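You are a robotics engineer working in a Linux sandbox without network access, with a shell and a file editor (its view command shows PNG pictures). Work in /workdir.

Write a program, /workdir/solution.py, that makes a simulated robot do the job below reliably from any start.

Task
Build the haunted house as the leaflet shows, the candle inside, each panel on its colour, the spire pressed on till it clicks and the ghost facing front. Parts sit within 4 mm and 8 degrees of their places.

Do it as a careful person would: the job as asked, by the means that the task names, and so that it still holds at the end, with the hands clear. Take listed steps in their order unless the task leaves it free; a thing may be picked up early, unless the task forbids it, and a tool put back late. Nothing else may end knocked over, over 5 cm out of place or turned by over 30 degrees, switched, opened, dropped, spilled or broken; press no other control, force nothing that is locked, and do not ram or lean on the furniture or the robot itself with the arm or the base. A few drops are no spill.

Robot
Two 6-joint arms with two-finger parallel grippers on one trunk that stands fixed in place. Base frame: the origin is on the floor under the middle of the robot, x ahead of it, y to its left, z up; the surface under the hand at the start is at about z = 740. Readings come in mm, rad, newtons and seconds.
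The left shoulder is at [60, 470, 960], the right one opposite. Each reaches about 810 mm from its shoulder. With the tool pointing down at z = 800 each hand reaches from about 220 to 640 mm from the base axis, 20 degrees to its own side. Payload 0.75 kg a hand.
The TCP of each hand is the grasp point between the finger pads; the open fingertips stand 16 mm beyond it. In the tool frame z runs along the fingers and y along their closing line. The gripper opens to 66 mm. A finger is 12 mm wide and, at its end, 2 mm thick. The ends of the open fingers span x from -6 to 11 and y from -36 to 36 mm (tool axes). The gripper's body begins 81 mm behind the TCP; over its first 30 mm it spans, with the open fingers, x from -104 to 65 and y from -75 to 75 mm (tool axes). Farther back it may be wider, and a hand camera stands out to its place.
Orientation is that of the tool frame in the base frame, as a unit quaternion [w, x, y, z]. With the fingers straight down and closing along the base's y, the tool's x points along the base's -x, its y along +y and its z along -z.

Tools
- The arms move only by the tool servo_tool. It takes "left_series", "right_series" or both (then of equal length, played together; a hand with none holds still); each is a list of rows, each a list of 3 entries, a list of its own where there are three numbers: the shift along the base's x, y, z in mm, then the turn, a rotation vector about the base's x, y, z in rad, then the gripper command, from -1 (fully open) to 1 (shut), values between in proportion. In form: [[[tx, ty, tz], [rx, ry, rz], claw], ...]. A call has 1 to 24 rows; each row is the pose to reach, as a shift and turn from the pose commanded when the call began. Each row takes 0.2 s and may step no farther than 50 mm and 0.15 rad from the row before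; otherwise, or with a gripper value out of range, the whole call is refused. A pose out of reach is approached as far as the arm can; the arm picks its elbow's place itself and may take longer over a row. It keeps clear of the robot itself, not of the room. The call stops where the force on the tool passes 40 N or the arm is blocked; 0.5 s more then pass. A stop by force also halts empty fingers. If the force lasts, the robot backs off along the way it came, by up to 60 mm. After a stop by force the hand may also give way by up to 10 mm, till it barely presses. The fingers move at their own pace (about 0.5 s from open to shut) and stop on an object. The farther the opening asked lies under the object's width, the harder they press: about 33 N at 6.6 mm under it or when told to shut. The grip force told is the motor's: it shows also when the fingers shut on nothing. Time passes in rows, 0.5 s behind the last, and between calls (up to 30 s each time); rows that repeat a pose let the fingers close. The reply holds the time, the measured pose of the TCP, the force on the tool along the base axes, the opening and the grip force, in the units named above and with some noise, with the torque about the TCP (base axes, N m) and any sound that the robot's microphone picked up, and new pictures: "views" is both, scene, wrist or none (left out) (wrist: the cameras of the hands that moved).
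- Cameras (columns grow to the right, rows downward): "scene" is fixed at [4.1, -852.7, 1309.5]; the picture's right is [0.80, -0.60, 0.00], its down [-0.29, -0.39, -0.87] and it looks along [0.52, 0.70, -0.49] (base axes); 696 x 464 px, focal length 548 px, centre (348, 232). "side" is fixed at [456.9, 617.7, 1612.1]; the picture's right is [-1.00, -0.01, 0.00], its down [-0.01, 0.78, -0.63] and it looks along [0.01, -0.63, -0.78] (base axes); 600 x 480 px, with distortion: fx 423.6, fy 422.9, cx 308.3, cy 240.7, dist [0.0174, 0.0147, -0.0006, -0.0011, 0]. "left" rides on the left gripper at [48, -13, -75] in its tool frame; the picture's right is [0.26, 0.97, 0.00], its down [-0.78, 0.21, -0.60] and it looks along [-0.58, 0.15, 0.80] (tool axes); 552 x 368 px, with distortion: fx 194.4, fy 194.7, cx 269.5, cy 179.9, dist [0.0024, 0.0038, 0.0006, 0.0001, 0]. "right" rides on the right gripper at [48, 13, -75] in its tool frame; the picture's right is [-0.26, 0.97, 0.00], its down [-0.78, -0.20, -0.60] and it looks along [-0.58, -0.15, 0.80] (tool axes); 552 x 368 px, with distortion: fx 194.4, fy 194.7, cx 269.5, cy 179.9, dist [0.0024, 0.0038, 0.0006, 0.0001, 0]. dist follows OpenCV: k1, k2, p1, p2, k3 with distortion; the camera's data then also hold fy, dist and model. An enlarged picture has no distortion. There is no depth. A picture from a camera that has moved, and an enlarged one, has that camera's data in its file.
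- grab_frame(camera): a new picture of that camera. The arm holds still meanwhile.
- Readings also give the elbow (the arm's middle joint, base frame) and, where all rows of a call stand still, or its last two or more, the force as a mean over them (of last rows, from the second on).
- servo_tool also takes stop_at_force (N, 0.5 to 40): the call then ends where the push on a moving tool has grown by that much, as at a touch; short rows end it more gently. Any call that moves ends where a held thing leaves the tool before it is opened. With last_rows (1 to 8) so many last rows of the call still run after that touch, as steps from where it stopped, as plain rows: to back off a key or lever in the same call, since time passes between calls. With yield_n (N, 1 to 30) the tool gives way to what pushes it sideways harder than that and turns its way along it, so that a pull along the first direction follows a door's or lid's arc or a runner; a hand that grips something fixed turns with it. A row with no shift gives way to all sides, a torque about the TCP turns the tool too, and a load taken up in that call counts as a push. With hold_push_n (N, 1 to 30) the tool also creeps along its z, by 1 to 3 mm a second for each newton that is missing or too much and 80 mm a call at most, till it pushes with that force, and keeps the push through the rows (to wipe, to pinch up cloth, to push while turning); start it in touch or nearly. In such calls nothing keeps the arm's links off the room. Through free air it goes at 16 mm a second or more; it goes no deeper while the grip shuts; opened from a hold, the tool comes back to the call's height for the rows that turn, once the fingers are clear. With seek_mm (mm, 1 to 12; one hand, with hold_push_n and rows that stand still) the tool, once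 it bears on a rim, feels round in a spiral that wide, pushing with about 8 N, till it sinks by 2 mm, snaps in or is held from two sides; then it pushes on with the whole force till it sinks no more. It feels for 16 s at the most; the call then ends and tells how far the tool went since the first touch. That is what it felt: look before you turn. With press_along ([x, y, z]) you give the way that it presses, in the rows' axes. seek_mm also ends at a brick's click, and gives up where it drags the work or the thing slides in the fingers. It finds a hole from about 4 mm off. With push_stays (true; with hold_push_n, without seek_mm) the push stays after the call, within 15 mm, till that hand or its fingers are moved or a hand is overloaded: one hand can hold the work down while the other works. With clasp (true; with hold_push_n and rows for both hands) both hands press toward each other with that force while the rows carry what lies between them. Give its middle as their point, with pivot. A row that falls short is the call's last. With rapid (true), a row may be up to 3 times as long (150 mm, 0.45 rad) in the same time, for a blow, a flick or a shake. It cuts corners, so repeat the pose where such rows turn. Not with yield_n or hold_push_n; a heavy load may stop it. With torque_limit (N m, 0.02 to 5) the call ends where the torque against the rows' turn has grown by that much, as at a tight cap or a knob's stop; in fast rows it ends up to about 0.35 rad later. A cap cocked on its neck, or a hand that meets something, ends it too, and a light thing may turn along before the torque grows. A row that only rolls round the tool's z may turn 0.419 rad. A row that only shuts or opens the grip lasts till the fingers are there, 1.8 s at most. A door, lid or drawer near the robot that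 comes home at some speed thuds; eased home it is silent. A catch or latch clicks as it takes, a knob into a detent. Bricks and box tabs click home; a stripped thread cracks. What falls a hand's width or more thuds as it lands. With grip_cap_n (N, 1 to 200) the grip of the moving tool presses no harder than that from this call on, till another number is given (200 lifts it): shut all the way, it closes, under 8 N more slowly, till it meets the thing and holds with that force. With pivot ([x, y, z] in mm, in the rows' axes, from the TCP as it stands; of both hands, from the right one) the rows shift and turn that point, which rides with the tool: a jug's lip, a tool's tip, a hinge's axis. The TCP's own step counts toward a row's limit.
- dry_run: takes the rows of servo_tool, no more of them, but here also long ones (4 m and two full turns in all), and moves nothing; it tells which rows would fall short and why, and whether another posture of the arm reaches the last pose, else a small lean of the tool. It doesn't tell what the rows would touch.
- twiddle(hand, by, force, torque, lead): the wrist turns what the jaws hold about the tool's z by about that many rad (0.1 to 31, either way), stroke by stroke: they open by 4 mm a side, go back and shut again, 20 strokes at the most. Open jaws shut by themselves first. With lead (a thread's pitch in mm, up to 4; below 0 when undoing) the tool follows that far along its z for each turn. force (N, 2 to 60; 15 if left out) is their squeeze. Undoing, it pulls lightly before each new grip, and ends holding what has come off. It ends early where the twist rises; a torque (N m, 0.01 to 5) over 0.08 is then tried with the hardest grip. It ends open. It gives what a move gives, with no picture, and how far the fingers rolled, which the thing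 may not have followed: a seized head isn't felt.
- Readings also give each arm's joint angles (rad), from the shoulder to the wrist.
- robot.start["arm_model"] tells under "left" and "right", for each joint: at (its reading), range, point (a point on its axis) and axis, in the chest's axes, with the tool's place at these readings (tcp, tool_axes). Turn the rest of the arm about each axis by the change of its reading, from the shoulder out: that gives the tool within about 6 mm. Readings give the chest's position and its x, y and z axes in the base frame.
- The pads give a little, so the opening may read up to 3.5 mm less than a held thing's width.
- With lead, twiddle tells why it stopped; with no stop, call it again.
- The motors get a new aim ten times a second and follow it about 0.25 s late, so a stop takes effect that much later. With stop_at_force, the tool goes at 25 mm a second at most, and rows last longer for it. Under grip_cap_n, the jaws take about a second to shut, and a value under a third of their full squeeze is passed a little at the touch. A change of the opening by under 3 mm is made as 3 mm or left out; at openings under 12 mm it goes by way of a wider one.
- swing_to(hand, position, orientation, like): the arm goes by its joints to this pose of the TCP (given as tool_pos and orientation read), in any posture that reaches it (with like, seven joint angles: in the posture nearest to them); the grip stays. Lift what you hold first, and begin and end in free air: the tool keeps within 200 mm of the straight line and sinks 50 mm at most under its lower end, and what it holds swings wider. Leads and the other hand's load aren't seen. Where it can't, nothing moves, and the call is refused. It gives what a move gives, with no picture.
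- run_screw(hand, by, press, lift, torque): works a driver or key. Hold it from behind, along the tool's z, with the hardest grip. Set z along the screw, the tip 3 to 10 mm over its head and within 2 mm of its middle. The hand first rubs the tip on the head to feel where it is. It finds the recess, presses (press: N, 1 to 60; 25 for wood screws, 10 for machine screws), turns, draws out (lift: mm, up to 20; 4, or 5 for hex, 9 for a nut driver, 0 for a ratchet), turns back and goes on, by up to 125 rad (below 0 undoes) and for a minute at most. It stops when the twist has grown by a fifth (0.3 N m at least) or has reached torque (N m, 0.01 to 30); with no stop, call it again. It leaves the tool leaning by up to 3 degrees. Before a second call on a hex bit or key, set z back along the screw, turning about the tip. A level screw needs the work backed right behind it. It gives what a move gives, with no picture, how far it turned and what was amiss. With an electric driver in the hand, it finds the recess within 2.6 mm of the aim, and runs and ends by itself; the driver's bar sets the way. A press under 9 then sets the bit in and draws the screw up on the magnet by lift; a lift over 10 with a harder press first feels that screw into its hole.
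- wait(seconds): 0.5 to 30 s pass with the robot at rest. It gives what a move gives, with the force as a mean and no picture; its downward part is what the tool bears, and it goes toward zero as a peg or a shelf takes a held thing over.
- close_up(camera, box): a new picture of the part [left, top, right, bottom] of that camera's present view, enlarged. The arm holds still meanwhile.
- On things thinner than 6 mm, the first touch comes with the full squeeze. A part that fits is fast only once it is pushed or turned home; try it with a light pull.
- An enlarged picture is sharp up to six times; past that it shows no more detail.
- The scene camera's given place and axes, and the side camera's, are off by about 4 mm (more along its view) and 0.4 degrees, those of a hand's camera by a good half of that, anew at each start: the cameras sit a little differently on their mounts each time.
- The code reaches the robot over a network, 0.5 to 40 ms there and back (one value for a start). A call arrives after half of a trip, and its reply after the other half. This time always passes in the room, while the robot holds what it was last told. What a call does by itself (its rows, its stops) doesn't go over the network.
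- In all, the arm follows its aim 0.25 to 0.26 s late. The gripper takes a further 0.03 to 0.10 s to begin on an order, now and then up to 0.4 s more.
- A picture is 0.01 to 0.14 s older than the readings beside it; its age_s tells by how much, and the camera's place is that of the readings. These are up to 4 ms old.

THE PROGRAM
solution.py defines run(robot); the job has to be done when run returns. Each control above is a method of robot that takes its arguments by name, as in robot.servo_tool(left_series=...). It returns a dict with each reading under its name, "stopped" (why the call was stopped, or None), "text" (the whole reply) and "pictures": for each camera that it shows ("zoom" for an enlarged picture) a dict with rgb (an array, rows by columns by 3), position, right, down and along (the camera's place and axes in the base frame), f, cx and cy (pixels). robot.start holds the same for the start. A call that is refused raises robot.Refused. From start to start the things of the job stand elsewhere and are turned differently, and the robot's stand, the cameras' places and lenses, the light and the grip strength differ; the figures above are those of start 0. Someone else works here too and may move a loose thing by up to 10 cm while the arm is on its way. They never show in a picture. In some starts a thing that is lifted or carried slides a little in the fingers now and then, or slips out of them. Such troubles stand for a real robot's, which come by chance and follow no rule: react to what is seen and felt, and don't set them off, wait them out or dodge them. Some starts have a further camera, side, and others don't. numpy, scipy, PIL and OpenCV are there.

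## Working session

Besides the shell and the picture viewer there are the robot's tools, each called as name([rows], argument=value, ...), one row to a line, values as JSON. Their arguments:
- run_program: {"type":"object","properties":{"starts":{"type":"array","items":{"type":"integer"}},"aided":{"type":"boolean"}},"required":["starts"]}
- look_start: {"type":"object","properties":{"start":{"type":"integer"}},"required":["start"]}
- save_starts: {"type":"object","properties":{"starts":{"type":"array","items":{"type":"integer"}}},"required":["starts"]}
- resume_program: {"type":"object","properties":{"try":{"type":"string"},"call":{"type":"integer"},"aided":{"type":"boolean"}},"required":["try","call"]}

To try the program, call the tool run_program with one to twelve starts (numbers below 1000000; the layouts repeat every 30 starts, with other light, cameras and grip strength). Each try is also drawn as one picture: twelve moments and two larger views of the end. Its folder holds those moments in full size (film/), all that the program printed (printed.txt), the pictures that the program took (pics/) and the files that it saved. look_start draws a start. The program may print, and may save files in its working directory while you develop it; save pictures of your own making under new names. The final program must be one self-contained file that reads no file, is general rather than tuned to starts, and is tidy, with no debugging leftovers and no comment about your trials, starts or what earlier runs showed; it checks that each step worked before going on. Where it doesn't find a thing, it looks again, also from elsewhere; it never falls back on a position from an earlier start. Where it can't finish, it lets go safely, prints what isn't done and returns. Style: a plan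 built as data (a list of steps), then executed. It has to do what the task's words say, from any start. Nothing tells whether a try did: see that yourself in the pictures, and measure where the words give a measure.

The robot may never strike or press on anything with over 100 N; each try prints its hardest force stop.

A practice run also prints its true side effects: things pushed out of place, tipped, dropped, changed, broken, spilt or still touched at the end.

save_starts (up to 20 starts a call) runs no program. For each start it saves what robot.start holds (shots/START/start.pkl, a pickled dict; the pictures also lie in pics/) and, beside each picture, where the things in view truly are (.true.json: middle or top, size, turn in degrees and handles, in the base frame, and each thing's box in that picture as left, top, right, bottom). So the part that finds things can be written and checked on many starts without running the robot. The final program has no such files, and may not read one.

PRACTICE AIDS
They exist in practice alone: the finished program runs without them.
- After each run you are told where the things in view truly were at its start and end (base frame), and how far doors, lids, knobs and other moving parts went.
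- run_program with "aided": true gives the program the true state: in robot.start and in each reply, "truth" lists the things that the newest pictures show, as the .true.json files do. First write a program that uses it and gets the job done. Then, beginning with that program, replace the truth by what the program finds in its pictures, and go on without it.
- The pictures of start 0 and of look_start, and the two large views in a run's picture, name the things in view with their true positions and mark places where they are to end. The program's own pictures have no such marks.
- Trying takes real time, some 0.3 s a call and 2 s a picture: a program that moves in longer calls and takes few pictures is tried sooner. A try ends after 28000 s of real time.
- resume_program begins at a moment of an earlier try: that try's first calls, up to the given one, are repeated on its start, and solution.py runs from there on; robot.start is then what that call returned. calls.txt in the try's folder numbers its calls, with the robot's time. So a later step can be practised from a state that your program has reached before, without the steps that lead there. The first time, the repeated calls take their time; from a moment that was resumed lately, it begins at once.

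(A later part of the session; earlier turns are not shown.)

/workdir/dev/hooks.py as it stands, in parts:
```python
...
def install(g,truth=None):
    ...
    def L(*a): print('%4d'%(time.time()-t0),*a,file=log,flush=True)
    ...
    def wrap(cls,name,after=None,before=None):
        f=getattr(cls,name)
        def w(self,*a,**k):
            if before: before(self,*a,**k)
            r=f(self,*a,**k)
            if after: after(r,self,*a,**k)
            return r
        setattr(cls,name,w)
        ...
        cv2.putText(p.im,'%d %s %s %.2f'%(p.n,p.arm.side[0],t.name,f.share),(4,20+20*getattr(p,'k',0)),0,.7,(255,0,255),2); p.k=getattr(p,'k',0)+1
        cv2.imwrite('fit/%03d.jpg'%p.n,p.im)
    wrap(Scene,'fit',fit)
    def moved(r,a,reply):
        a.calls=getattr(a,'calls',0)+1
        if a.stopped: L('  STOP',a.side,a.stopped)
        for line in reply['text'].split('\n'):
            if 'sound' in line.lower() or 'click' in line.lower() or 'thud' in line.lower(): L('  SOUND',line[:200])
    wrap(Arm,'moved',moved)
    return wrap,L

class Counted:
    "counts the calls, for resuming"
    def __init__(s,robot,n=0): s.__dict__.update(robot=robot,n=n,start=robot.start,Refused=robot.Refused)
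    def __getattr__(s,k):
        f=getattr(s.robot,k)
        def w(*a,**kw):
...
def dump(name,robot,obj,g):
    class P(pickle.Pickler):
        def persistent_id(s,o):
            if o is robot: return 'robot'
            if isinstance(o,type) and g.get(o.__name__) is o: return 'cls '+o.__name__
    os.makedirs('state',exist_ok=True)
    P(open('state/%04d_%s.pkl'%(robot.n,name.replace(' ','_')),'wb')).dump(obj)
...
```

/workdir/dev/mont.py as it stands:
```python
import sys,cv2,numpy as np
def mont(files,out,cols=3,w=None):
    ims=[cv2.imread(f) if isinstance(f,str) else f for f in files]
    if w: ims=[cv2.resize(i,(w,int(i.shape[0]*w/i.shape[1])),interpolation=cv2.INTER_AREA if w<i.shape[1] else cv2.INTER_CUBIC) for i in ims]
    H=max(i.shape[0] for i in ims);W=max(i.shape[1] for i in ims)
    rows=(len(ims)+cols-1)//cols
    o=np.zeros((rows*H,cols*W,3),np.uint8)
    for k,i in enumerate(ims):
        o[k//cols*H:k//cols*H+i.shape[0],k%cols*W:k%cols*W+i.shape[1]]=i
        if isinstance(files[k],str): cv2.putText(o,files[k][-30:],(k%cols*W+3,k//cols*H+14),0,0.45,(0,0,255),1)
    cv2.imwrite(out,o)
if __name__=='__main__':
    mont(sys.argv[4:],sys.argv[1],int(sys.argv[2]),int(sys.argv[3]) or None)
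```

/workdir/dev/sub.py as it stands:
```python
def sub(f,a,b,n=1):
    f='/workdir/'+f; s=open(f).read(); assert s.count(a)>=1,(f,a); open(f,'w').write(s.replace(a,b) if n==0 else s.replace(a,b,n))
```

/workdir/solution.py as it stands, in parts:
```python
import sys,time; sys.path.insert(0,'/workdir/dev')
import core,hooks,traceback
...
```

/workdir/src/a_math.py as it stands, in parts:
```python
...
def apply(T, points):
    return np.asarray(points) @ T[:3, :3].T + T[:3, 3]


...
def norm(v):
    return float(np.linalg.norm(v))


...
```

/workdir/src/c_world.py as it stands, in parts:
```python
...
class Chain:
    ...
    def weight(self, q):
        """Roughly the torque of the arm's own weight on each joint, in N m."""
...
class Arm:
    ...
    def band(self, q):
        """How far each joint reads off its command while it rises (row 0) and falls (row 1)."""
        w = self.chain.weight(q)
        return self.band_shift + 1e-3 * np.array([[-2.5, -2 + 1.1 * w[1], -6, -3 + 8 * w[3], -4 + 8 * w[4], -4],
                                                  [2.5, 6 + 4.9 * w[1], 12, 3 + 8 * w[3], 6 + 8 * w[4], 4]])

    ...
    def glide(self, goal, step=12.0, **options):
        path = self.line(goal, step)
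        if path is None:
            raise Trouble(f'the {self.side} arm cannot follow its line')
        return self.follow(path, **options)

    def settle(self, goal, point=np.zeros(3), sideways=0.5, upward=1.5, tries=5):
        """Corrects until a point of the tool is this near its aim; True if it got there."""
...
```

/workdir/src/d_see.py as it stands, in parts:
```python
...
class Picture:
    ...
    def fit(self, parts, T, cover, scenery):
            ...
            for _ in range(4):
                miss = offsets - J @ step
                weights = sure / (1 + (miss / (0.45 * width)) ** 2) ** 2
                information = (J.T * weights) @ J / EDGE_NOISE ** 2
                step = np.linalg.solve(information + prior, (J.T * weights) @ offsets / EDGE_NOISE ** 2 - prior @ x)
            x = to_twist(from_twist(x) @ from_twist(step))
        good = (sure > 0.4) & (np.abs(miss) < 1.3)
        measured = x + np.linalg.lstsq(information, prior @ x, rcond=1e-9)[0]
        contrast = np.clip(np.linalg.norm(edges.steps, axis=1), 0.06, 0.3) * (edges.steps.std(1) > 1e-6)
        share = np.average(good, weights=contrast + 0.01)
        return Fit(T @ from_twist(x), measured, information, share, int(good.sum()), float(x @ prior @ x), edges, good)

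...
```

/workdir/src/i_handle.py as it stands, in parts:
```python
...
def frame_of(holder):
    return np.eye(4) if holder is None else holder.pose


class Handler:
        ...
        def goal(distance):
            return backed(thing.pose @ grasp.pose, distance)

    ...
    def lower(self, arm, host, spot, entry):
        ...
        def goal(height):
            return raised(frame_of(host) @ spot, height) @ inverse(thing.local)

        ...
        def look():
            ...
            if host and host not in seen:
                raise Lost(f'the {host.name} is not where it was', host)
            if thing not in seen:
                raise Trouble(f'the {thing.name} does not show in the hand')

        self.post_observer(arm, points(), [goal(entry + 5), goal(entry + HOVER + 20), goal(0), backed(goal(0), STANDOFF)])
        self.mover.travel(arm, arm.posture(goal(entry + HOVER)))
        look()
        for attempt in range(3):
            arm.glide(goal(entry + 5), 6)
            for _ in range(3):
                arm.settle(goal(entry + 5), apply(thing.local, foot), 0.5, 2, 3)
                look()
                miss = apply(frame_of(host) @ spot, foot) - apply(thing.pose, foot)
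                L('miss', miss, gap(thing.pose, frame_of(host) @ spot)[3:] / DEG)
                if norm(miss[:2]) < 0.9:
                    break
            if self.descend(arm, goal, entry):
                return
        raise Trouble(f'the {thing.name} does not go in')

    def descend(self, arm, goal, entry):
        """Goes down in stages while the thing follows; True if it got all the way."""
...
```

View /workdir/v/a.png

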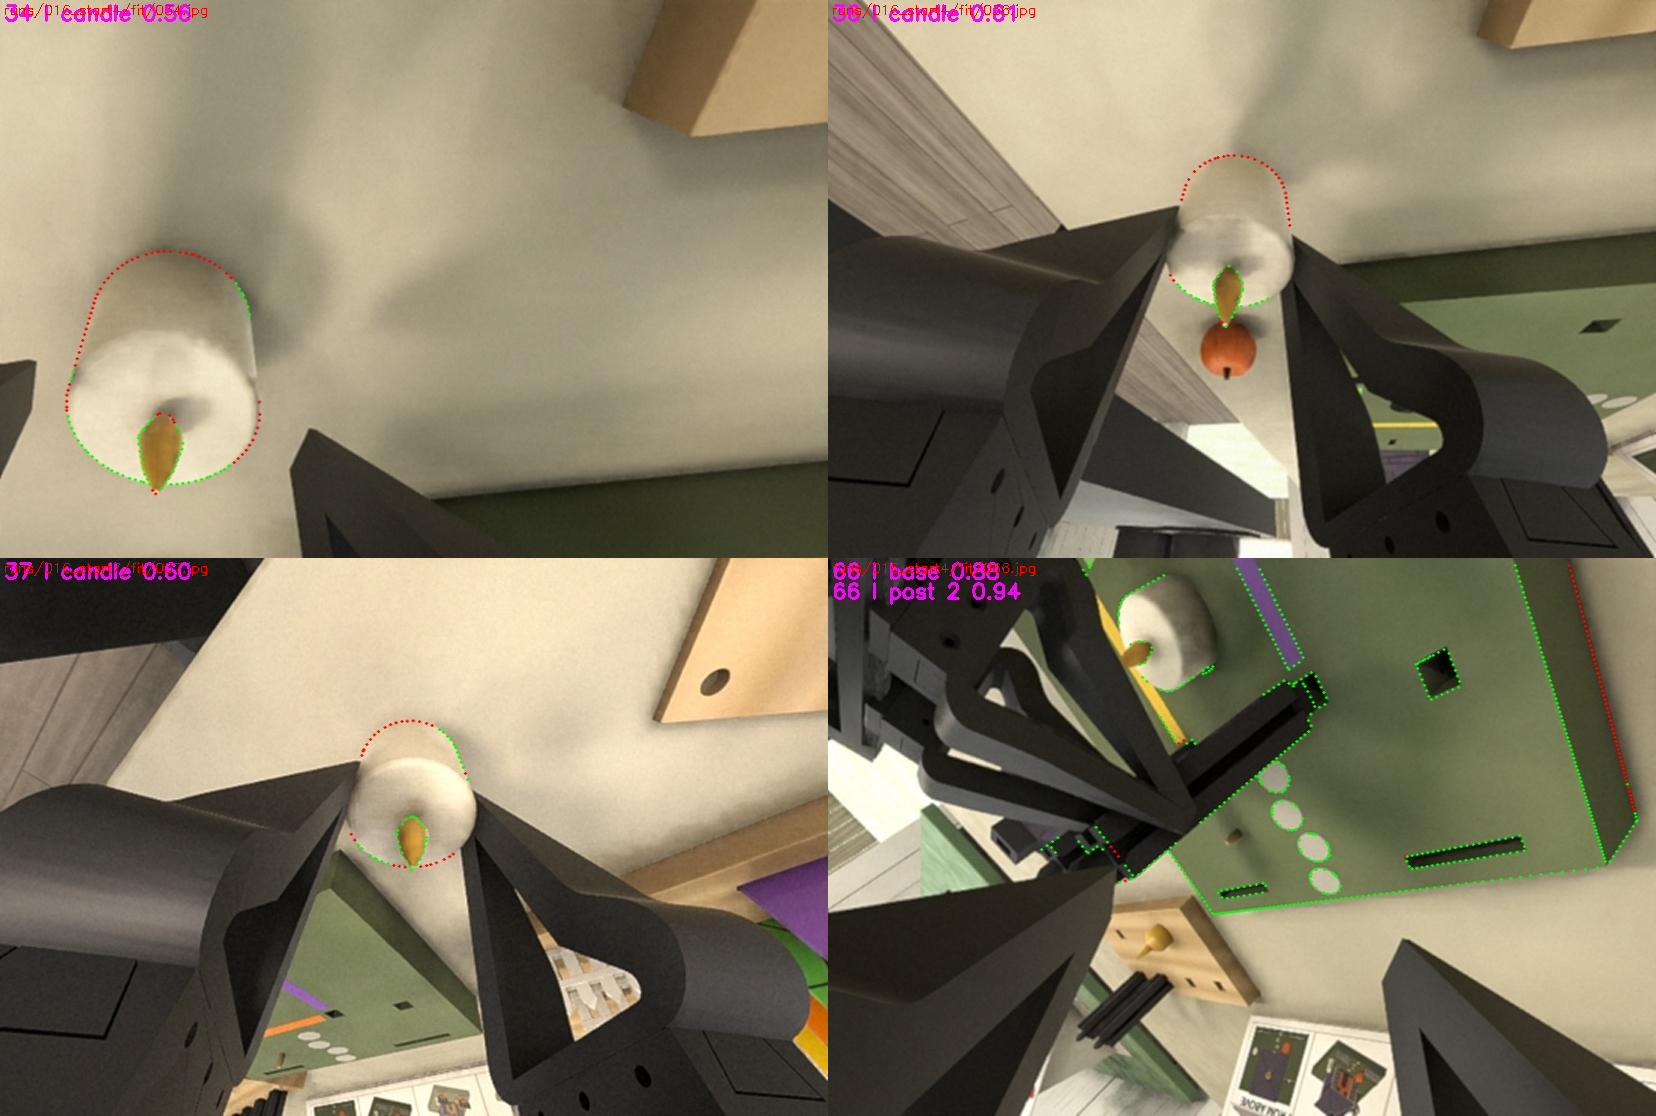

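```bash
cd /workdir; python - <<'E'
import sys; sys.path.insert(0,'/workdir/dev')
from sub import sub
sub('src/d_see.py','''        contrast = np.clip(np.linalg.norm(edges.steps, axis=1), 0.06, 0.3) * (edges.steps.std(1) > 1e-6)
''','''        contrast = np.minimum((edges.steps ** 2).sum(1), 0.3) * (edges.steps.std(1) > 1e-6)
''')
sub('src/i_handle.py','''        for attempt in range(3):
            arm.glide(goal(entry + 5), 6)
            for _ in range(3):
                arm.settle(goal(entry + 5), apply(thing.local, foot), 0.5, 2, 3)
                look()
                miss = apply(frame_of(host) @ spot, foot) - apply(thing.pose, foot)
                L('miss', miss, gap(thing.pose, frame_of(host) @ spot)[3:] / DEG)
                if norm(miss[:2]) < 0.9:
                    break
            if self.descend(arm, goal, entry):
                return
''','''        for attempt in range(5):
            for height in (16, 10, 6, 3):
                arm.glide(goal(entry + height), 3.5)
                if height == 10:
                    look()
                miss = apply(frame_of(host) @ spot, foot) - apply(thing.pose, foot)
                L('miss', height, miss + entry * UP, gap(thing.pose, frame_of(host) @ spot)[3:] / DEG)
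            if norm(miss[:2]) < 0.9 + 0.2 * attempt and self.descend(arm, goal, entry):
                return
            arm.glide(goal(entry + HOVER), 6, free=False)
''')
sub('dev/hooks.py','''    wrap(Arm,'moved',moved)
''','''    wrap(Arm,'moved',moved)
    rec=open('follow.pkl','wb'); f0=Arm.follow
    def follow(a,path,free=True,push=np.zeros(3),rest=1):
        q0,l0,bs=a.q.copy(),a.lag(),a.band_shift.copy(); r=f0(a,path,free,push,rest)
        pickle.dump(dict(side=a.side,q0=q0,lag0=l0,path=np.array(path),q=a.q,lag=a.lag(),shift=bs,band=a.band(a.q),free=free,push=push,held=a.held and a.held.name,w=a.chain.weight(a.q),t=time.time()-t0,force=a.force),rec); rec.flush()
        return r
    Arm.follow=follow
''')
E
```

```text
(no output)
```

run_program(starts=[0,8,7,4])

```text
start 0: the program ran to its end; ended at 692 s after 470 calls; force stops 0; side effects: house door is still touched; picture: runs/017_start0/film.png
truly, at the start (base frame, mm): haunted house base middle [445.0, -40.0, 761.0], turned -25.0 degrees; battery candle middle [304.0, 161.0, 767.0], turned -84.0 degrees; corner post middle [587.0, -282.0, 810.0], turned -89.0 degrees; corner post middle [588.0, -340.0, 810.0], turned -89.0 degrees; corner post middle [590.0, -398.0, 810.0], turned -89.0 degrees; corner post middle [591.0, -456.0, 810.0], turned -89.0 degrees; door panel middle [546.0, 362.0, 795.0], turned -91.0 degrees; bat panel middle [450.0, 364.0, 795.0], turned -91.0 degrees; cat panel middle [594.0, 362.0, 795.0], turned -91.0 degrees; web panel middle [498.0, 363.0, 795.0], turned -91.0 degrees; ceiling plate middle [331.0, 291.0, 784.0], turned -96.0 degrees; house roof middle [353.0, -418.0, 775.0], turned 167.0 degrees; bare tree middle [595.0, 238.0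, 811.0], turned -91.0 degrees; little ghost middle [579.0, -542.0, 773.0], turned -34.0 degrees; picket fence middle [451.0, 240.0, 773.0], turned -91.0 degrees; picket fence middle [523.0, 239.0, 773.0], turned -91.0 degrees
truly, at the end (base frame, mm): haunted house base middle [444.0, -40.0, 761.0], turned -25.0 degrees; battery candle middle [462.0, -4.0, 785.0], turned 154.0 degrees; corner post middle [395.0, -28.0, 822.0], turned -25.0 degrees; corner post middle [485.0, -71.0, 822.0], turned -25.0 degrees; corner post middle [437.0, 63.0, 822.0], turned 65.0 degrees; corner post middle [528.0, 20.0, 822.0], turned -116.0 degrees; door panel middle [439.0, -49.0, 945.0], turned 155.0 degrees; bat panel middle [450.0, 364.0, 795.0], turned -91.0 degrees; cat panel middle [416.0, 18.0, 821.0], turned -116.0 degrees; web panel middle [483.0, 42.0, 821.0], turned -25.0 degrees; ceiling plate middle [331.0, 291.0, 784.0], turned -96.0 degrees; house roof middle [353.0, -418.0, 775.0], turned 167.0 degrees; bare tree middle [595.0, 238.0, 811.0], turned -91.0 degrees; little ghost middle [579.0, -542.0, 773.0], turned -34.0 degrees; picket fence middle [451.0, 240.0, 773.0], turned -91.0 degrees; picket fence middle [523.0, 239.0, 773.0], turned -91.0 degrees
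candle 6.3 2 [ 0.2 -0.2 -0.7 -0.2  0.1 -0.1] 274
post 1 0.0 1 [ 0.3 -0.   0.   0.  -0.   0.3] 315
post 2 0.0 1 [ 0.4 -0.1  0.1  0.1 -0.1  0.3] 369
post 3 0.9 1 [-0.2 -0.   0.1 -0.1 -0.   0.3] 440
post 4 1.3 1 [-0.1  0.3  0.  -0.   0.   0. ] 484
yellow panel 1.3 1 [ 0.5 -0.2  0.3  0.1 -0.  -0. ] 549
green panel 0.4 1 [ 0.2  0.4  0.3  0.   0.  -0.1] 635
orange panel TROUBLE the orange panel does not go in

start 8: the program ran to its end; ended at 433 s after 295 calls; force stops 0; side effects: none; picture: runs/017_start8/film.png
truly, at the start (base frame, mm): haunted house base middle [401.0, -45.0, 761.0], turned -2.0 degrees; battery candle middle [287.0, 132.0, 767.0], turned -107.0 degrees; corner post middle [577.0, -325.0, 810.0], turned -92.0 degrees; corner post middle [575.0, -383.0, 810.0], turned -92.0 degrees; corner post middle [572.0, -441.0, 810.0], turned -92.0 degrees; corner post middle [570.0, -499.0, 810.0], turned -92.0 degrees; door panel middle [557.0, 303.0, 795.0], turned -85.0 degrees; bat panel middle [462.0, 294.0, 795.0], turned -85.0 degrees; cat panel middle [605.0, 307.0, 795.0], turned -85.0 degrees; web panel middle [510.0, 298.0, 795.0], turned -85.0 degrees; ceiling plate middle [352.0, 385.0, 784.0], turned 93.0 degrees; house roof middle [372.0, -403.0, 775.0], turned 2.0 degrees; bare tree middle [618.0, 183.0, 811.0], turned -85.0 degrees; little ghost middle [504.0, -467.0, 780.0], turned -92.0 degrees; picket fence middle [475.0, 171.0, 773.0], turned -85.0 degrees; picket fence middle [546.0, 177.0, 773.0], turned -85.0 degrees
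truly, at the end (base frame, mm): haunted house base middle [401.0, -45.0, 761.0], turned -2.0 degrees; battery candle middle [403.0, -5.0, 785.0], turned 29.0 degrees; corner post middle [351.0, -53.0, 822.0], turned -3.0 degrees; corner post middle [450.0, -57.0, 822.0], turned -2.0 degrees; corner post middle [355.0, 47.0, 822.0], turned -2.0 degrees; corner post middle [455.0, 43.0, 822.0], turned 89.0 degrees; door panel middle [557.0, 303.0, 795.0], turned -85.0 degrees; bat panel middle [462.0, 294.0, 795.0], turned -85.0 degrees; cat panel middle [605.0, 307.0, 795.0], turned -85.0 degrees; web panel middle [510.0, 298.0, 795.0], turned -85.0 degrees; ceiling plate middle [352.0, 385.0, 784.0], turned 93.0 degrees; house roof middle [372.0, -403.0, 775.0], turned 2.0 degrees; bare tree middle [618.0, 183.0, 811.0], turned -85.0 degrees; little ghost middle [504.0, -467.0, 780.0], turned -92.0 degrees; picket fence middle [475.0, 171.0, 773.0], turned -85.0 degrees; picket fence middle [546.0, 177.0, 773.0], turned -85.0 degrees
candle 3.8 1 [-0.  -0.2 -0.6  0.1  0.1 -0.3] 207
post 1 0.0 1 [ 0.3 -0.1 -0.2 -0.  -0.  -0.1] 267
post 2 0.0 1 [-0.1 -0.1 -0.   0.   0.   0.1] 315
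post 3 0.0 1 [-0.1  0.1 -0.1  0.  -0.1  0.4] 405
post 4 0.9 1 [ 0.1 -0.4 -0.1 -0.2  0.   0.5] 497
yellow panel TROUBLE the fingers do not get round the yellow panel

start 7: the program ran to its end; ended at 684 s after 446 calls; force stops 0; side effects: house door is still touched; picture: runs/017_start7/film.png
truly, at the start (base frame, mm): haunted house base middle [423.0, 6.0, 761.0], turned 81.0 degrees; battery candle middle [311.0, 235.0, 767.0], turned 11.0 degrees; corner post middle [581.0, -215.0, 810.0], turned -75.0 degrees; corner post middle [596.0, -271.0, 810.0], turned -75.0 degrees; corner post middle [611.0, -327.0, 810.0], turned -75.0 degrees; corner post middle [626.0, -383.0, 810.0], turned -75.0 degrees; door panel middle [589.0, 371.0, 795.0], turned -93.0 degrees; bat panel middle [493.0, 376.0, 795.0], turned -93.0 degrees; cat panel middle [637.0, 368.0, 795.0], turned -93.0 degrees; web panel middle [541.0, 374.0, 795.0], turned -93.0 degrees; ceiling plate middle [356.0, 415.0, 784.0], turned -34.0 degrees; house roof middle [321.0, -391.0, 775.0], turned -91.0 degrees; bare tree middle [632.0, 244.0, 811.0], turned -93.0 degrees; little ghost middle [554.0, -372.0, 780.0], turned -75.0 degrees; picket fence middle [488.0, 253.0, 773.0], turned -93.0 degrees; picket fence middle [560.0, 248.0, 773.0], turned -93.0 degrees
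truly, at the end (base frame, mm): haunted house base middle [423.0, 6.0, 761.0], turned 81.0 degrees; battery candle middle [383.0, 13.0, 785.0], turned -10.0 degrees; corner post middle [425.0, -46.0, 822.0], turned -9.0 degrees; corner post middle [441.0, 54.0, 822.0], turned -9.0 degrees; corner post middle [325.0, -29.0, 822.0], turned -9.0 degrees; corner post middle [342.0, 70.0, 822.0], turned -9.0 degrees; door panel middle [433.0, 6.0, 939.0], turned -99.0 degrees; bat panel middle [493.0, 376.0, 795.0], turned -93.0 degrees; cat panel middle [374.0, -37.0, 821.0], turned -10.0 degrees; web panel middle [334.0, 20.0, 821.0], turned -100.0 degrees; ceiling plate middle [356.0, 415.0, 784.0], turned -34.0 degrees; house roof middle [321.0, -391.0, 775.0], turned -91.0 degrees; bare tree middle [632.0, 244.0, 811.0], turned -93.0 degrees; little ghost middle [550.0, -372.0, 780.0], turned -75.0 degrees; picket fence middle [488.0, 252.0, 773.0], turned -93.0 degrees; picket fence middle [560.0, 248.0, 773.0], turned -93.0 degrees
candle 2.4 1 [-0.6  0.8 -0.6 -0.1 -0.   0.1] 266
post 1 0.0 1 [ 0.2  0.1  0.1  0.1 -0.1  0.1] 308
post 2 1.3 1 [-0.1 -0.2  0.1  0.1 -0.1  0.2] 354
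post 3 0.0 1 [ 0.3 -0.1 -0.1  0.1 -0.1 -0.2] 402
post 4 0.0 1 [-0.1 -0.1 -0.3  0.  -0.1 -0.1] 461
yellow panel 1.9 1 [ 0.7  1.4  0.1  1.  -0.1  0.4] 540
green panel 0.1 1 [ 2.2 -0.4  0.3 -0.  -1.  -0.1] 608
orange panel TROUBLE the orange panel does not go in

start 4: the program ran to its end; ended at 207 s after 93 calls; force stops 0; side effects: none; picture: runs/017_start4/film.png
truly, at the start (base frame, mm): haunted house base middle [459.0, -9.0, 761.0], turned 84.0 degrees; battery candle middle [333.0, 218.0, 767.0], turned 50.0 degrees; corner post middle [632.0, -273.0, 810.0], turned -98.0 degrees; corner post middle [624.0, -330.0, 810.0], turned -98.0 degrees; corner post middle [615.0, -387.0, 810.0], turned -98.0 degrees; corner post middle [607.0, -445.0, 810.0], turned -98.0 degrees; door panel middle [573.0, 397.0, 795.0], turned -101.0 degrees; bat panel middle [479.0, 416.0, 795.0], turned -101.0 degrees; cat panel middle [621.0, 388.0, 795.0], turned -101.0 degrees; web panel middle [526.0, 406.0, 795.0], turned -101.0 degrees; ceiling plate middle [330.0, 358.0, 784.0], turned -103.0 degrees; house roof middle [408.0, -344.0, 775.0], turned -173.0 degrees; bare tree middle [599.0, 266.0, 811.0], turned -101.0 degrees; little ghost middle [513.0, -510.0, 754.0], turned -8.0 degrees; picket fence middle [458.0, 294.0, 773.0], turned -101.0 degrees; picket fence middle [528.0, 280.0, 773.0], turned -101.0 degrees
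truly, at the end (base frame, mm): haunted house base middle [459.0, -9.0, 761.0], turned 84.0 degrees; battery candle middle [333.0, 218.0, 767.0], turned 50.0 degrees; corner post middle [632.0, -273.0, 810.0], turned -98.0 degrees; corner post middle [624.0, -330.0, 810.0], turned -98.0 degrees; corner post middle [615.0, -387.0, 810.0], turned -98.0 degrees; corner post middle [607.0, -445.0, 810.0], turned -98.0 degrees; door panel middle [573.0, 397.0, 795.0], turned -101.0 degrees; bat panel middle [479.0, 416.0, 795.0], turned -101.0 degrees; cat panel middle [621.0, 388.0, 795.0], turned -101.0 degrees; web panel middle [526.0, 406.0, 795.0], turned -101.0 degrees; ceiling plate middle [330.0, 358.0, 784.0], turned -103.0 degrees; house roof middle [408.0, -344.0, 775.0], turned -173.0 degrees; bare tree middle [599.0, 266.0, 811.0], turned -101.0 degrees; little ghost middle [513.0, -510.0, 754.0], turned -8.0 degrees; picket fence middle [458.0, 294.0, 773.0], turned -101.0 degrees; picket fence middle [528.0, 280.0, 773.0], turned -101.0 degrees
candle TROUBLE the fingers do not get round the candle
```

```bash
cd /workdir; sed -n '/===== yellow/,$p' runs/017_start0/log.txt | grep -v ' base sh' | cut -c1-130; sed -n '/===== yellow/,$p' runs/017_start8/log.txt | cut -c1-130|head -20; sed -n '/===== candle/,$p' runs/017_start4/log.txt | cut -c1-130|head -20
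```

```text
 483 ===== yellow panel 293
 483 route 1.2656907267577535 ['left']
 487   p106 l panel rack sh 0.39 n 106 su 1 [-0.8  0.7 -0.5  0.1  0.1 -0.3]
 487   p106 l panel rack sh 0.40 n 106 su 0 [-0.9  1.3 -0.2  0.   0.  -0.3]
 487   p106 l yellow panel sh 0.96 n 74 su 2 [-0.5  0.3 -0.2 -0.1 -2.1 -0.3]
 489   p107 l panel rack sh 1.00 n 12 su 0 [-0.6 -0.  -0.1  0.   0.   0.1]
 489   p107 l panel rack sh 0.95 n 13 su 0 [-1.1  0.  -0.   0.   0.  -0.3]
 489   p107 l yellow panel sh 0.72 n 61 su 0 [-0.3  0.2 -0.   0.1 -0.1  0. ]
 491   p108 l panel rack sh 0.00 n 0 su 0 [0. 0. 0. 0. 0. 0.]
 491   p108 l panel rack sh 0.00 n 0 su 0 [0. 0. 0. 0. 0. 0.]
 491   p108 l yellow panel sh 0.68 n 43 su 0 [-0.1  0.4 -0.3  0.1 -0.1 -0. ]
 497   p109 l yellow panel sh 0.66 n 23 su 0 [ 0.   0.5 -0.1  0.5 -0.2  0.3]
 500   p110 l yellow panel sh 0.57 n 22 su 0 [ 0.1 -0.1 -0.  -0.  -0.  -0. ]
 512   p111 l yellow panel sh 0.95 n 65 su 0 [-0.2  0.4 -0.2  0.2  0.2 -0. ]
 513   p112 r yellow panel sh 0.98 n 120 su 1 [-0.  -1.3 -0.4 -0.4  0.1 -0.4]
 515 miss 16 [  0.3   1.5 -16.3] [ 0.1  0.  -0.2]
 517   p113 l yellow panel sh 0.93 n 63 su 0 [-0.   0.3  0.   0.2  0.1  0.1]
 517   p114 r yellow panel sh 0.99 n 128 su 0 [ 0.  -0.4  0.2 -0.2  0.  -0.1]
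 517 miss 10 [ -1.   -1.1 -10.4] [-0.   0.1  0.2]
 519 miss 6 [-0.4 -0.1 -8.6] [0.1 0.2 0.1]
 521 miss 3 [ 0.3 -0.4 -3. ] [-0.1 -0.1  0. ]
 524    at 90 left [ 0.1 -0.1 -0.5] [ 1.7 -1.8  0.7]
 526    at 76 left [ 0.1 -0.2  1.3] [ 1.5 -1.3  0.7]
 529    at 62 left [ 0.4 -0.6  1.5] [ 1.1 -1.5  1.6]
 531    at 48 left [ 0.1 -0.7  1.5] [ 0.4 -0.5  0.8]
 533    at 34 left [-0.  -0.4  0.9] [ 1.1 -0.8  1.5]
 535    at 20 left [ 0.5 -0.7  0.4] [0.3 0.5 1.8]
 539    at 0 left [-0.1 -0.4  1.3] [ 0.6 -1.8  1.7]
 541    at 0 left [ 0.3 -0.2  0.6] [ 2.6 -0.7 11.8]
 548   p115 l yellow panel sh 0.99 n 57 su 0 [ 0.5 -0.2  0.8  0.2 -0.   0. ]
 549   p116 r yellow panel sh 0.99 n 70 su 0 [ 0.  -0.  -0.4 -0.1 -0.  -0. ]
 549 placed [ 0.5 -0.2  0.3  0.1 -0.  -0. ]
 549 ===== green panel 329
 549 route 0.4304181198475394 ['left']
 554   p117 l panel rack sh 0.64 n 218 su 4 [-0.9  1.  -1.2  0.1  0.2 -0.4]
 554   p117 l green panel sh 1.00 n 78 su 2 [ 0.  -0.2  0.1  0.4 -2.2 -0. ]
 556   p118 l panel rack sh 0.99 n 55 su 0 [-0.3  0.1 -0.3  0.   0.1 -0. ]
 556   p118 l green panel sh 0.78 n 60 su 0 [ 0.2  0.2  0.   0.  -0.1  0.1]
 558   p119 l panel rack sh 0.99 n 41 su 0 [-0.1 -0.  -0.1 -0.   0.  -0. ]
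 558   p119 l green panel sh 0.87 n 60 su 0 [ 0.   0.3  0.1 -0.   0.   0. ]
 561   p120 l green panel sh 0.40 n 20 su 5 [-0.7  5.7  3.   4.9  0.8  0. ]
 561   p120 l green panel sh 0.40 n 19 su 4 [-0.6  5.6  3.1  4.8  0.7 -0.1]
 565   p121 l green panel sh 0.95 n 65 su 0 [-0.1  0.3  0.6  0.5  0.1  0.3]
 581   p122 l green panel sh 0.84 n 58 su 5 [ 4.7 -2.3 -1.8 -1.6 -3.6  0.1]
 582   p123 r green panel sh 0.89 n 125 su 3 [ 1.9 -0.2  0.  -0.5 -1.  -0.4]
 584 miss 16 [ -1.6  -0.7 -15.1] [ 0.2  0.1 -0.1]
 586   p124 l green panel sh 0.88 n 60 su 0 [ 0.  -0.1 -0.1  0.   0.   0.1]
 586   p125 r green panel sh 0.95 n 138 su 1 [-0.2  0.3  0.1 -0.1 -0.  -0.2]
 586 miss 10 [-0.4  1.  -8.7] [0.2 0.1 0.1]
 587 miss 6 [ 0.4  0.1 -3.2] [-0. -0.  0.]
 589 miss 3 [ 0.2 -1.  -1.7] [-0.2 -0.1  0.1]
 593 miss 16 [ -0.6   0.2 -17.2] [0.2 0.1 0.1]
 595   p126 l green panel sh 0.87 n 60 su 0 [-0.   0.  -0.1  0.1  0.1  0.1]
 596   p127 r green panel sh 0.95 n 139 su 1 [ 0.1 -0.   0.2 -0.2 -0.1 -0.2]
 596 miss 10 [ -0.7   0.8 -10.7] [0.  0.1 0.1]
 597 miss 6 [ 0.5  0.4 -5. ] [-0.1 -0.1  0.2]
 598 miss 3 [ 0.4  0.3 -3. ] [-0.  -0.1  0.2]
 601    at 90 left [-0.1 -0.5  2.5] [ 4.4 -5.2  0.8]
 605    at 76 left [-0.1 -0.8  1.8] [ 0.7 -1.3  1.3]
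 608    at 62 left [-0.  -1.2  1.5] [ 0.6 -0.3  1.4]
 611    at 48 left [-0.2 -0.6  1.9] [ 1.  -1.   0.9]
 616    at 34 left [ 0.2 -0.8  2. ] [ 0.2 -0.3  1. ]
 619    at 20 left [ 0.3 -1.   1.9] [ 0.1 -1.8  1. ]
 624    at 0 left [-0.3 -0.   0.9] [-1.2  0.7  2.4]
 626    at 0 left [-0.  -0.4  0.8] [ 1.  -3.2 10.8]
 628    at 0 left [0.3 0.4 0.8] [-2.6  2.9  7.1]
 633   p128 l green panel sh 0.96 n 64 su 0 [ 0.1  0.3  0.7 -0.   0.2 -0.1]
 634   p129 r green panel sh 1.00 n 98 su 0 [ 0.1  0.3 -0.3  0.1 -0.2 -0. ]
 634 placed [ 0.2  0.4  0.3  0.   0.  -0.1]
 634 ===== orange panel 374
 634 route 1.9120881737760629 ['left']
 640   p130 l panel rack sh 0.99 n 252 su 2 [-0.6  1.  -0.   0.1  0.2 -0.1]
 640   p130 l orange panel sh 0.98 n 86 su 3 [-0.2 -0.1 -0.1  0.6 -2.3  0.1]
 642   p131 l panel rack sh 0.81 n 247 su 1 [-0.4  0.2 -0.5  0.1  0.1  0. ]
 642   p131 l orange panel sh 0.91 n 67 su 0 [ 0.2 -0.  -0.  -0.  -0.   0. ]
 644   p132 l panel rack sh 0.70 n 241 su 1 [-0.2  0.1  0.2  0.1  0.1 -0.1]
 644   p132 l orange panel sh 0.96 n 71 su 0 [ 0.  -0.1 -0.  -0.  -0.   0. ]
 651   p133 l orange panel sh 0.83 n 39 su 3 [ 0.8 -2.8  2.4 -2.3 -1.1  0.2]
 655   p134 l orange panel sh 0.87 n 69 su 0 [-0.7  1.3  0.5  0.8  0.4 -0.1]
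 665   p135 l orange panel sh 0.63 n 53 su 0 [-0.1 -0.  -0.  -0.1 -0.1  0. ]
 665   p136 r orange panel sh 0.99 n 117 su 13 [ 1.2 -1.1 -1.6 -0.1 -1.  -0.5]
 667 miss 16 [  0.2  -1.8 -14.8] [-0.2 -0.1 -0.1]
 669   p137 l orange panel sh 0.75 n 60 su 0 [-1.2  0.5  0.1  0.3  0.7  0.1]
 670   p138 r orange panel sh 0.98 n 121 su 7 [ 1.  -0.5 -0.8  0.  -0.8 -0.2]
 670 miss 10 [ 1.   1.  -7.9] [-0.2 -0.1  0.2]
 671 miss 6 [-0.4  0.1 -5.6] [-0.  -0.1 -0.2]
 672 miss 3 [-0.6 -0.2 -3.8] [-0.  -0.1 -0.2]
 675    at 90 left [-0.6 -0.1 -0.9] [ 0.8 -2.4  0.1]
 678    at 76 left [-0.7  0.2 -2.4] [-0.8 -0.2  0.4]
 681    at 62 left [-0.9 -0.2 -1.8] [ 0.7 -2.1  1.1]
 683    at 48 left [-0.6 -0.6 -1. ] [ 0.9 -1.5  0.4]
 686    at 34 left [-0.8 -0.4 -1. ] [ 1.9 -2.4  0.3]
 689    at 20 left [-0.9  0.8 -1.8] [-0.7  3.2  0.5]
 693    at 0 left [-0.  -0.1  2.9] [-1.2  1.4  5.1]
 695    at 0 left [0.8 0.2 2.5] [-2.3  3.8  8. ]
 697    at 0 left [1.3 0.3 2.3] [0.8 1.5 9.4]
 710 miss 16 [  0.4  -0.4 -14.5] [-0.2  0.1  0.2]
 711   p139 l orange panel sh 0.73 n 60 su 1 [-1.9  0.7  0.3  0.5  1.2  0.1]
 712   p140 r orange panel sh 0.97 n 119 su 4 [ 0.9 -0.4 -0.6 -0.  -0.8 -0.2]
 712 miss 10 [ 1.5 -1.4 -8.3] [-0.6 -0.5  0.5]
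 714 miss 6 [ 0.4 -0.4 -5.1] [-0.1  0.   0.3]
 716 miss 3 [ 0.   1.5 -5.6] [0.4 0.2 0.1]
 718 miss 16 [ -0.4   0.  -14.3] [ 0.1  0.1 -0. ]
 721   p141 l orange panel sh 0.76 n 62 su 0 [-1.1  0.3  0.   0.1  0.6  0.2]
 721   p142 r orange panel sh 0.99 n 113 su 4 [ 1.1 -0.4 -0.4 -0.1 -0.8 -0.2]
 721 miss 10 [ 1.4 -2.3 -3.4] [-0.6 -0.4 -0.1]
 723 miss 6 [ 0.2 -1.6 -4.4] [-0.4 -0.1 -0.2]
 725 miss 3 [ 0.4 -1.  -3.1] [-0.3 -0.1  0. ]
 727    at 90 left [-0.3 -0.1  0.5] [ 0.9 -1.3  1.1]
 730    at 76 left [-0.8 -0.  -0.6] [ 0.4 -1.   0.7]
 733    at 62 left [-0.5 -0.7 -0.7] [ 0.8 -0.9  0.8]
 735    at 48 left [-0.7 -0.8 -0.8] [ 0.  -0.1  1.1]
 738    at 34 left [-0.8  0.  -1.2] [ 1.1 -1.4  0.2]
 741    at 20 left [-1.2 -0.2 -0.2] [ 1.4 -1.   0.1]
 746    at 0 left [ 0.  -0.7  2.6] [ 1.6 -0.6  4.4]
 749    at 0 left [0.4 0.  2.5] [ 1.3 -0.9  9. ]
 751    at 0 left [0.9 0.6 2.2] [ 2.1 -3.5 12. ]
 763 miss 16 [  1.6   0.1 -14.5] [-0.2 -0.4  0.3]
 765   p143 l orange panel sh 0.74 n 59 su 0 [-1.5  0.5  0.2  0.3  0.9  0.2]
 766   p144 r orange panel sh 0.97 n 119 su 3 [ 1.  -0.3 -0.5 -0.1 -0.7 -0.2]
 766 miss 10 [ 1.2 -0.9 -9.9] [-0.2 -0.6  0. ]
 768 miss 6 [ 0.2  0.7 -5.4] [ 0.2 -0.1  0.1]
 769 miss 3 [-0.2  0.7 -2.5] [0.1 0.  0. ]
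 771    at 90 left [ 0.2 -0.4  1. ] [ 0.4 -1.1  0.5]
 773    at 76 left [-0.3  1.   0.1] [ 0.7 -1.6  0.8]
 776    at 62 left [-0.   0.3  1.7] [ 0.  -0.5  1. ]
 780    at 48 left [ 0.1 -0.5  2. ] [ 1.2 -0.9  0.6]
 782    at 34 left [-0.3  0.2  1.5] [0.2 0.2 1.1]
 785    at 20 left [-0.2 -0.1  1.8] [ 1.1 -0.3  0.7]
 788    at 0 left [ 0.4 -0.5  2.6] [-0.1 -0.4  3.3]
 790    at 0 left [ 0.6 -0.5  2.3] [-1.5  2.1  5.1]
 792    at 0 left [ 1.1 -0.2  2. ] [ 2.9 -3.7 16. ]
 804 miss 16 [ -0.7  -0.1 -20.8] [ 0.3  0.2 -0.3]
 807   p145 l orange panel sh 0.76 n 62 su 0 [-1.6  0.5  0.1  0.3  0.9  0.2]
 807   p146 r orange panel sh 0.97 n 119 su 3 [ 0.8 -0.3 -0.1 -0.1 -0.7 -0.2]
 807 miss 10 [ 0.2 -1.1 -7.4] [-0.5 -0.3  0.1]
 809 miss 6 [-1.6  0.6 -8.1] [ 0.1  0.1 -0.2]
 811 miss 3 [-0.5  0.4 -3.5] [-0.  -0.1  0.2]
 813    at 90 left [-0.   1.  -0.9] [ 1.6 -0.9  0.1]
 817    at 76 left [-0.3  0.8 -0.4] [-0.2 -0.5  0.6]
 818    at 62 left [-0.3  0.6  0.1] [ 0.9 -1.3  1.3]
 821    at 48 left [-0.5  0.2  0.4] [ 0.2 -0.9  1.9]
 824    at 34 left [-0.6  0.6 -0.6] [0.2 0.4 1.8]
 827    at 20 left [-0.4  0.7  0. ] [ 0.  -1.4  1.3]
 830    at 0 left [ 0.1 -0.6  2.6] [ 0.2 -0.4  4.5]
 832    at 0 left [ 0.7 -0.2  2.4] [-2.8  4.6  5.9]
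 835    at 0 left [ 1.3 -0.   1.8] [ 2.2 -4.2 15.5]
 844 Traceback (most recent call last):
  File "solution.py", line 23, in run
    ha.put(H[-1].arm,base,spot,t.model.entry,n=='spire')
    ~~~~~~^^^^^^^^^^^^^^^^^^^^^^^^^^^^^^^^^^^^^^^^^^^^^^
  File "/workdir/src/i_handle.py", line 205, in put
    self.lower(arm, host, spot, entry)
    ~~~~~~~~~~^^^^^^^^^^^^^^^^^^^^^^^^
  File "/workdir/src/i_handle.py", line 178, in lower
    raise Trouble(f'the {thing.name} does not go in')
core.Trouble: the orange panel does not go in

 497 ===== yellow panel 282
 497 route 0.33218665991222146 ['left']
 501   p102 l panel rack sh 0.21 n 89 su 3 [ 0.6 -0.   0.1  0.  -0.1 -0.8]
 501   p102 l panel rack sh 0.21 n 89 su 0 [ 0.6  0.1  0.   0.  -0.  -0.8]
 501   p102 l yellow panel sh 0.97 n 80 su 1 [ 0.4  0.6 -0.1  0.7 -1.4 -0.9]
 503   p103 l panel rack sh 0.22 n 64 su 3 [ 0.3 -0.   0.   0.  -0.  -0.8]
 503   p103 l panel rack sh 0.40 n 65 su 0 [ 0.3  0.   0.   0.  -0.  -0.8]
 503   p103 l yellow panel sh 0.72 n 56 su 0 [-0.1  0.5 -0.   0.  -0.  -0. ]
 506   p104 l panel rack sh 0.18 n 45 su 0 [-0.2 -0.  -0.  -0.   0.   0.1]
 506   p104 l panel rack sh 0.12 n 29 su 0 [ 0.4  0.   0.   0.  -0.  -0.8]
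 506   p104 l yellow panel sh 0.71 n 50 su 0 [ 0.  -0.1  0.  -0.  -0.   0.1]
 510 Traceback (most recent call last):
  File "solution.py", line 19, in run
    ha.take(t,H[0])
    ~~~~~~~^^^^^^^^
  File "/workdir/src/i_handle.py", line 107, in take
    self.reach(arm, thing, hold.grasp, STANDOFF)
    ~~~~~~~~~~^^^^^^^^^^^^^^^^^^^^^^^^^^^^^^^^^^
  File "/workdir/src/i_handle.py", line 94, in reach
    raise Trouble(f'the fingers do not get round the {thing.name}')
 176 ===== candle 76
 176 route 5.496114828588046 ['left']
 191   p34 l candle sh 0.93 n 83 su 1 [-2.   0.8 -1.1 -0.   0.1 -0.1]
 193   p35 l candle sh 0.91 n 99 su 0 [-0.5 -0.4 -0.1  0.  -0.   0.1]
 196   p36 l candle sh 0.79 n 92 su 0 [-0.3 -0.   0.2 -0.  -0.1  0.1]
 202 Traceback (most recent call last):
  File "solution.py", line 19, in run
    ha.take(t,H[0])
    ~~~~~~~^^^^^^^^
  File "/workdir/src/i_handle.py", line 107, in take
    self.reach(arm, thing, hold.grasp, STANDOFF)
    ~~~~~~~~~~^^^^^^^^^^^^^^^^^^^^^^^^^^^^^^^^^^
  File "/workdir/src/i_handle.py", line 94, in reach
    raise Trouble(f'the fingers do not get round the {thing.name}')
core.Trouble: the fingers do not get round the candle
```

```bash
cd /workdir; cat > dev/fol.py <<'E'
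import pickle,sys,numpy as np
np.set_printoptions(precision=1,suppress=True,linewidth=220,formatter={'float':lambda x:'%5.1f'%x})
def load(run):
    f=open(f'/workdir/runs/{run}/follow.pkl','rb'); out=[]
    while True:
        try: out.append(pickle.load(f))
        except EOFError: return out
if __name__=='__main__':
    a,b=map(float,sys.argv[2:4])
    for r in load(sys.argv[1]):
        if a<=r['t']<=b: print('%4d'%r['t'],r['side'][0],'F' if r['free'] else 'c',len(r['path']),'want',1e3*(r['path'][-1]-r['q0']),'miss',1e3*(r['q']-r['path'][-1]),'lag',1e3*r['lag'],'f',r['force'])
    print(r['q'],1e3*r['band'],1e3*r['shift'])
E
python dev/fol.py 017_start8 500 511; python dev/fol.py 017_start4 190 203;  python dev/mont.py v/a.png 2 828 runs/017_start8/fit/104.jpg runs/017_start4/fit/036.jpg runs/017_start0/fit/{120,122,141,142}.jpg
```

```text
 500 l F 7 want [-237.2 -141.1  47.0 -414.9 -128.8 -457.0] miss [  1.6   5.4 -19.0   0.0  11.3   4.2] lag [  4.1  56.9 -15.8  -3.6  11.7   6.3] f [  7.6  -2.1   0.9]
 503 l F 6 want [ 47.0  43.0 149.8   2.0 -216.6 -40.8] miss [  0.7   1.5  -0.1   2.1   1.0   1.6] lag [ -1.5   5.4   0.1  -2.4   4.5   5.8] f [  1.3   0.2   2.4]
 504 l F 2 want [  8.0  23.2  11.6   4.2 -40.8  -6.1] miss [ -1.8   4.2  -2.7   0.6   5.3  -0.8] lag [ -3.7   9.0  -2.6  -2.7   9.2   4.2] f [ -0.2   0.3   1.1]
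 505 l F 1 want [  1.9  -4.3   2.7  -0.6  -5.3   0.8] miss [  2.0 -12.7  15.3   0.2 -13.2  -4.2] lag [ -0.8  42.4  14.1  -3.2  -6.5  -2.8] f [  6.1  -1.3   0.2]
 505 l F 1 want [ -2.0  12.7 -15.3  -0.2  13.1   4.2] miss [  0.4  -2.8   0.2   2.3   3.3  -2.5] lag [  3.6   4.1  20.6  -1.2  -5.0  -3.2] f [ -5.6   1.1  -0.1]
 507 l F 4 want [ 11.2  38.5   3.7   5.1 -46.6  -1.2] miss [ -1.3   1.7  -1.1  -3.3   4.0  -4.8] lag [ -3.1   7.3   0.7  -6.3   7.6  -0.2] f [ -0.9   0.4   0.0]
 508 l F 1 want [  1.3  -1.7   1.1   3.3  -4.0   4.8] miss [  2.3  -3.0  -0.6  -3.3   0.8   5.1] lag [ -0.1  49.4   0.6  -8.0   6.5   3.1] f [  5.0  -0.6  -0.3]
 509 l F 1 want [ -2.3   3.0   0.6   3.3  -0.8  -5.1] miss [ -0.2   0.7   6.3   1.4  -5.9   0.5] lag [  3.2   7.2   7.6  -5.0   0.1   2.6] f [ -4.1   0.6   1.1]
 510 l F 1 want [  0.2  -0.7  -6.3  -1.4   5.9  -0.5] miss [ -1.9  -7.1   2.2   3.4  -2.2  -3.2] lag [  1.2  43.8  22.7  -0.0  -8.8  -0.8] f [  0.8  -0.5  -1.2]
[  0.2   0.8   1.1   0.4   1.1  -1.5] [[ -1.2   6.8   4.2  -5.7  -7.7   0.6]
 [  3.3  47.9  21.6  -1.7   3.1   2.4]] [[  1.3  -1.6  10.2  -0.7  -3.2   4.6]
 [  0.8  -1.4   8.5  -4.4  -3.4  -1.6]]
 191 l F 47 want [1056.9 481.7 -82.9 -2684.3 623.8 3722.8] miss [ -0.1 -11.9  12.1  -4.5   2.9   7.5] lag [ -6.5  -9.2  29.0  -5.0  -1.3   2.6] f [ -0.8   2.1   2.0]
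 192 l F 1 want [  1.8  10.8  -5.2   4.0  -7.9  -4.4] miss [ -2.9 -11.4   5.5  -5.6   7.4   3.6] lag [ -9.4 -11.7  25.4  -8.4   4.6   3.4] f [ -0.5   2.2   1.2]
 194 l F 2 want [-34.2  27.4  11.1 -30.3 -39.7  13.9] miss [ 28.1 -28.6  -4.1  23.1  38.6 -11.0] lag [ 28.7 -31.9  -3.7  30.5  38.8 -12.9] f [  0.0  -0.8  -0.6]
 195 l F 2 want [-28.1  28.6   4.1 -23.1 -38.6  10.9] miss [ 25.2 -28.3  -3.2  23.0  43.6 -11.2] lag [ 28.7 -34.6  -4.9  33.4  46.8 -16.1] f [ -0.4  -0.1   1.3]
 196 l F 2 want [-25.2  28.2   3.2 -23.0 -43.6  11.2] miss [ 22.3 -24.8  -2.4  18.9  43.0  -8.0] lag [ 28.9 -34.1  -5.7  32.3  49.2 -15.9] f [ -1.1   0.6   1.0]
 198 l F 7 want [-69.2  46.5  19.4 -67.1 -80.3  31.5] miss [ 18.8 -21.0  -0.2  12.4  35.3  -3.0] lag [ 28.4 -33.4  -4.7  28.7  44.4 -13.9] f [  0.5  -0.5   0.6]
 199 l F 2 want [-18.9  21.0   0.1 -12.5 -35.4   2.9] miss [ 13.4 -20.5   6.8  11.3  28.0  -1.8] lag [ 26.0 -35.8   2.2  30.6  40.1 -14.3] f [ -0.7   0.0   0.6]
 200 l F 1 want [-13.4  20.5  -6.8 -11.4 -28.0   1.8] miss [ 11.2 -18.4 -13.2  10.5  27.2  -1.9] lag [ 26.8 -36.8   9.4  32.8  42.3 -15.2] f [ -1.4   2.2   1.4]
 202 l F 2 want [-11.2  18.4  13.2 -10.6 -27.2   1.9] miss [ 10.9 -13.3   4.2   8.2  22.5   1.1] lag [ 29.5 -34.7  -0.4  33.5  40.6 -13.2] f [ -0.1  -1.4   1.6]
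[  1.3   0.7   1.9  -1.1   1.3   2.7] [[ -7.9 -24.4  -2.5  -5.8  -6.5 -13.7]
 [ 21.6  44.7  19.6  28.3  21.1   1.6]] [[ -5.4 -27.1   1.4  -5.1   2.0 -10.3]
 [ 16.1   4.2   7.6  20.0  16.7  -2.4]]
```

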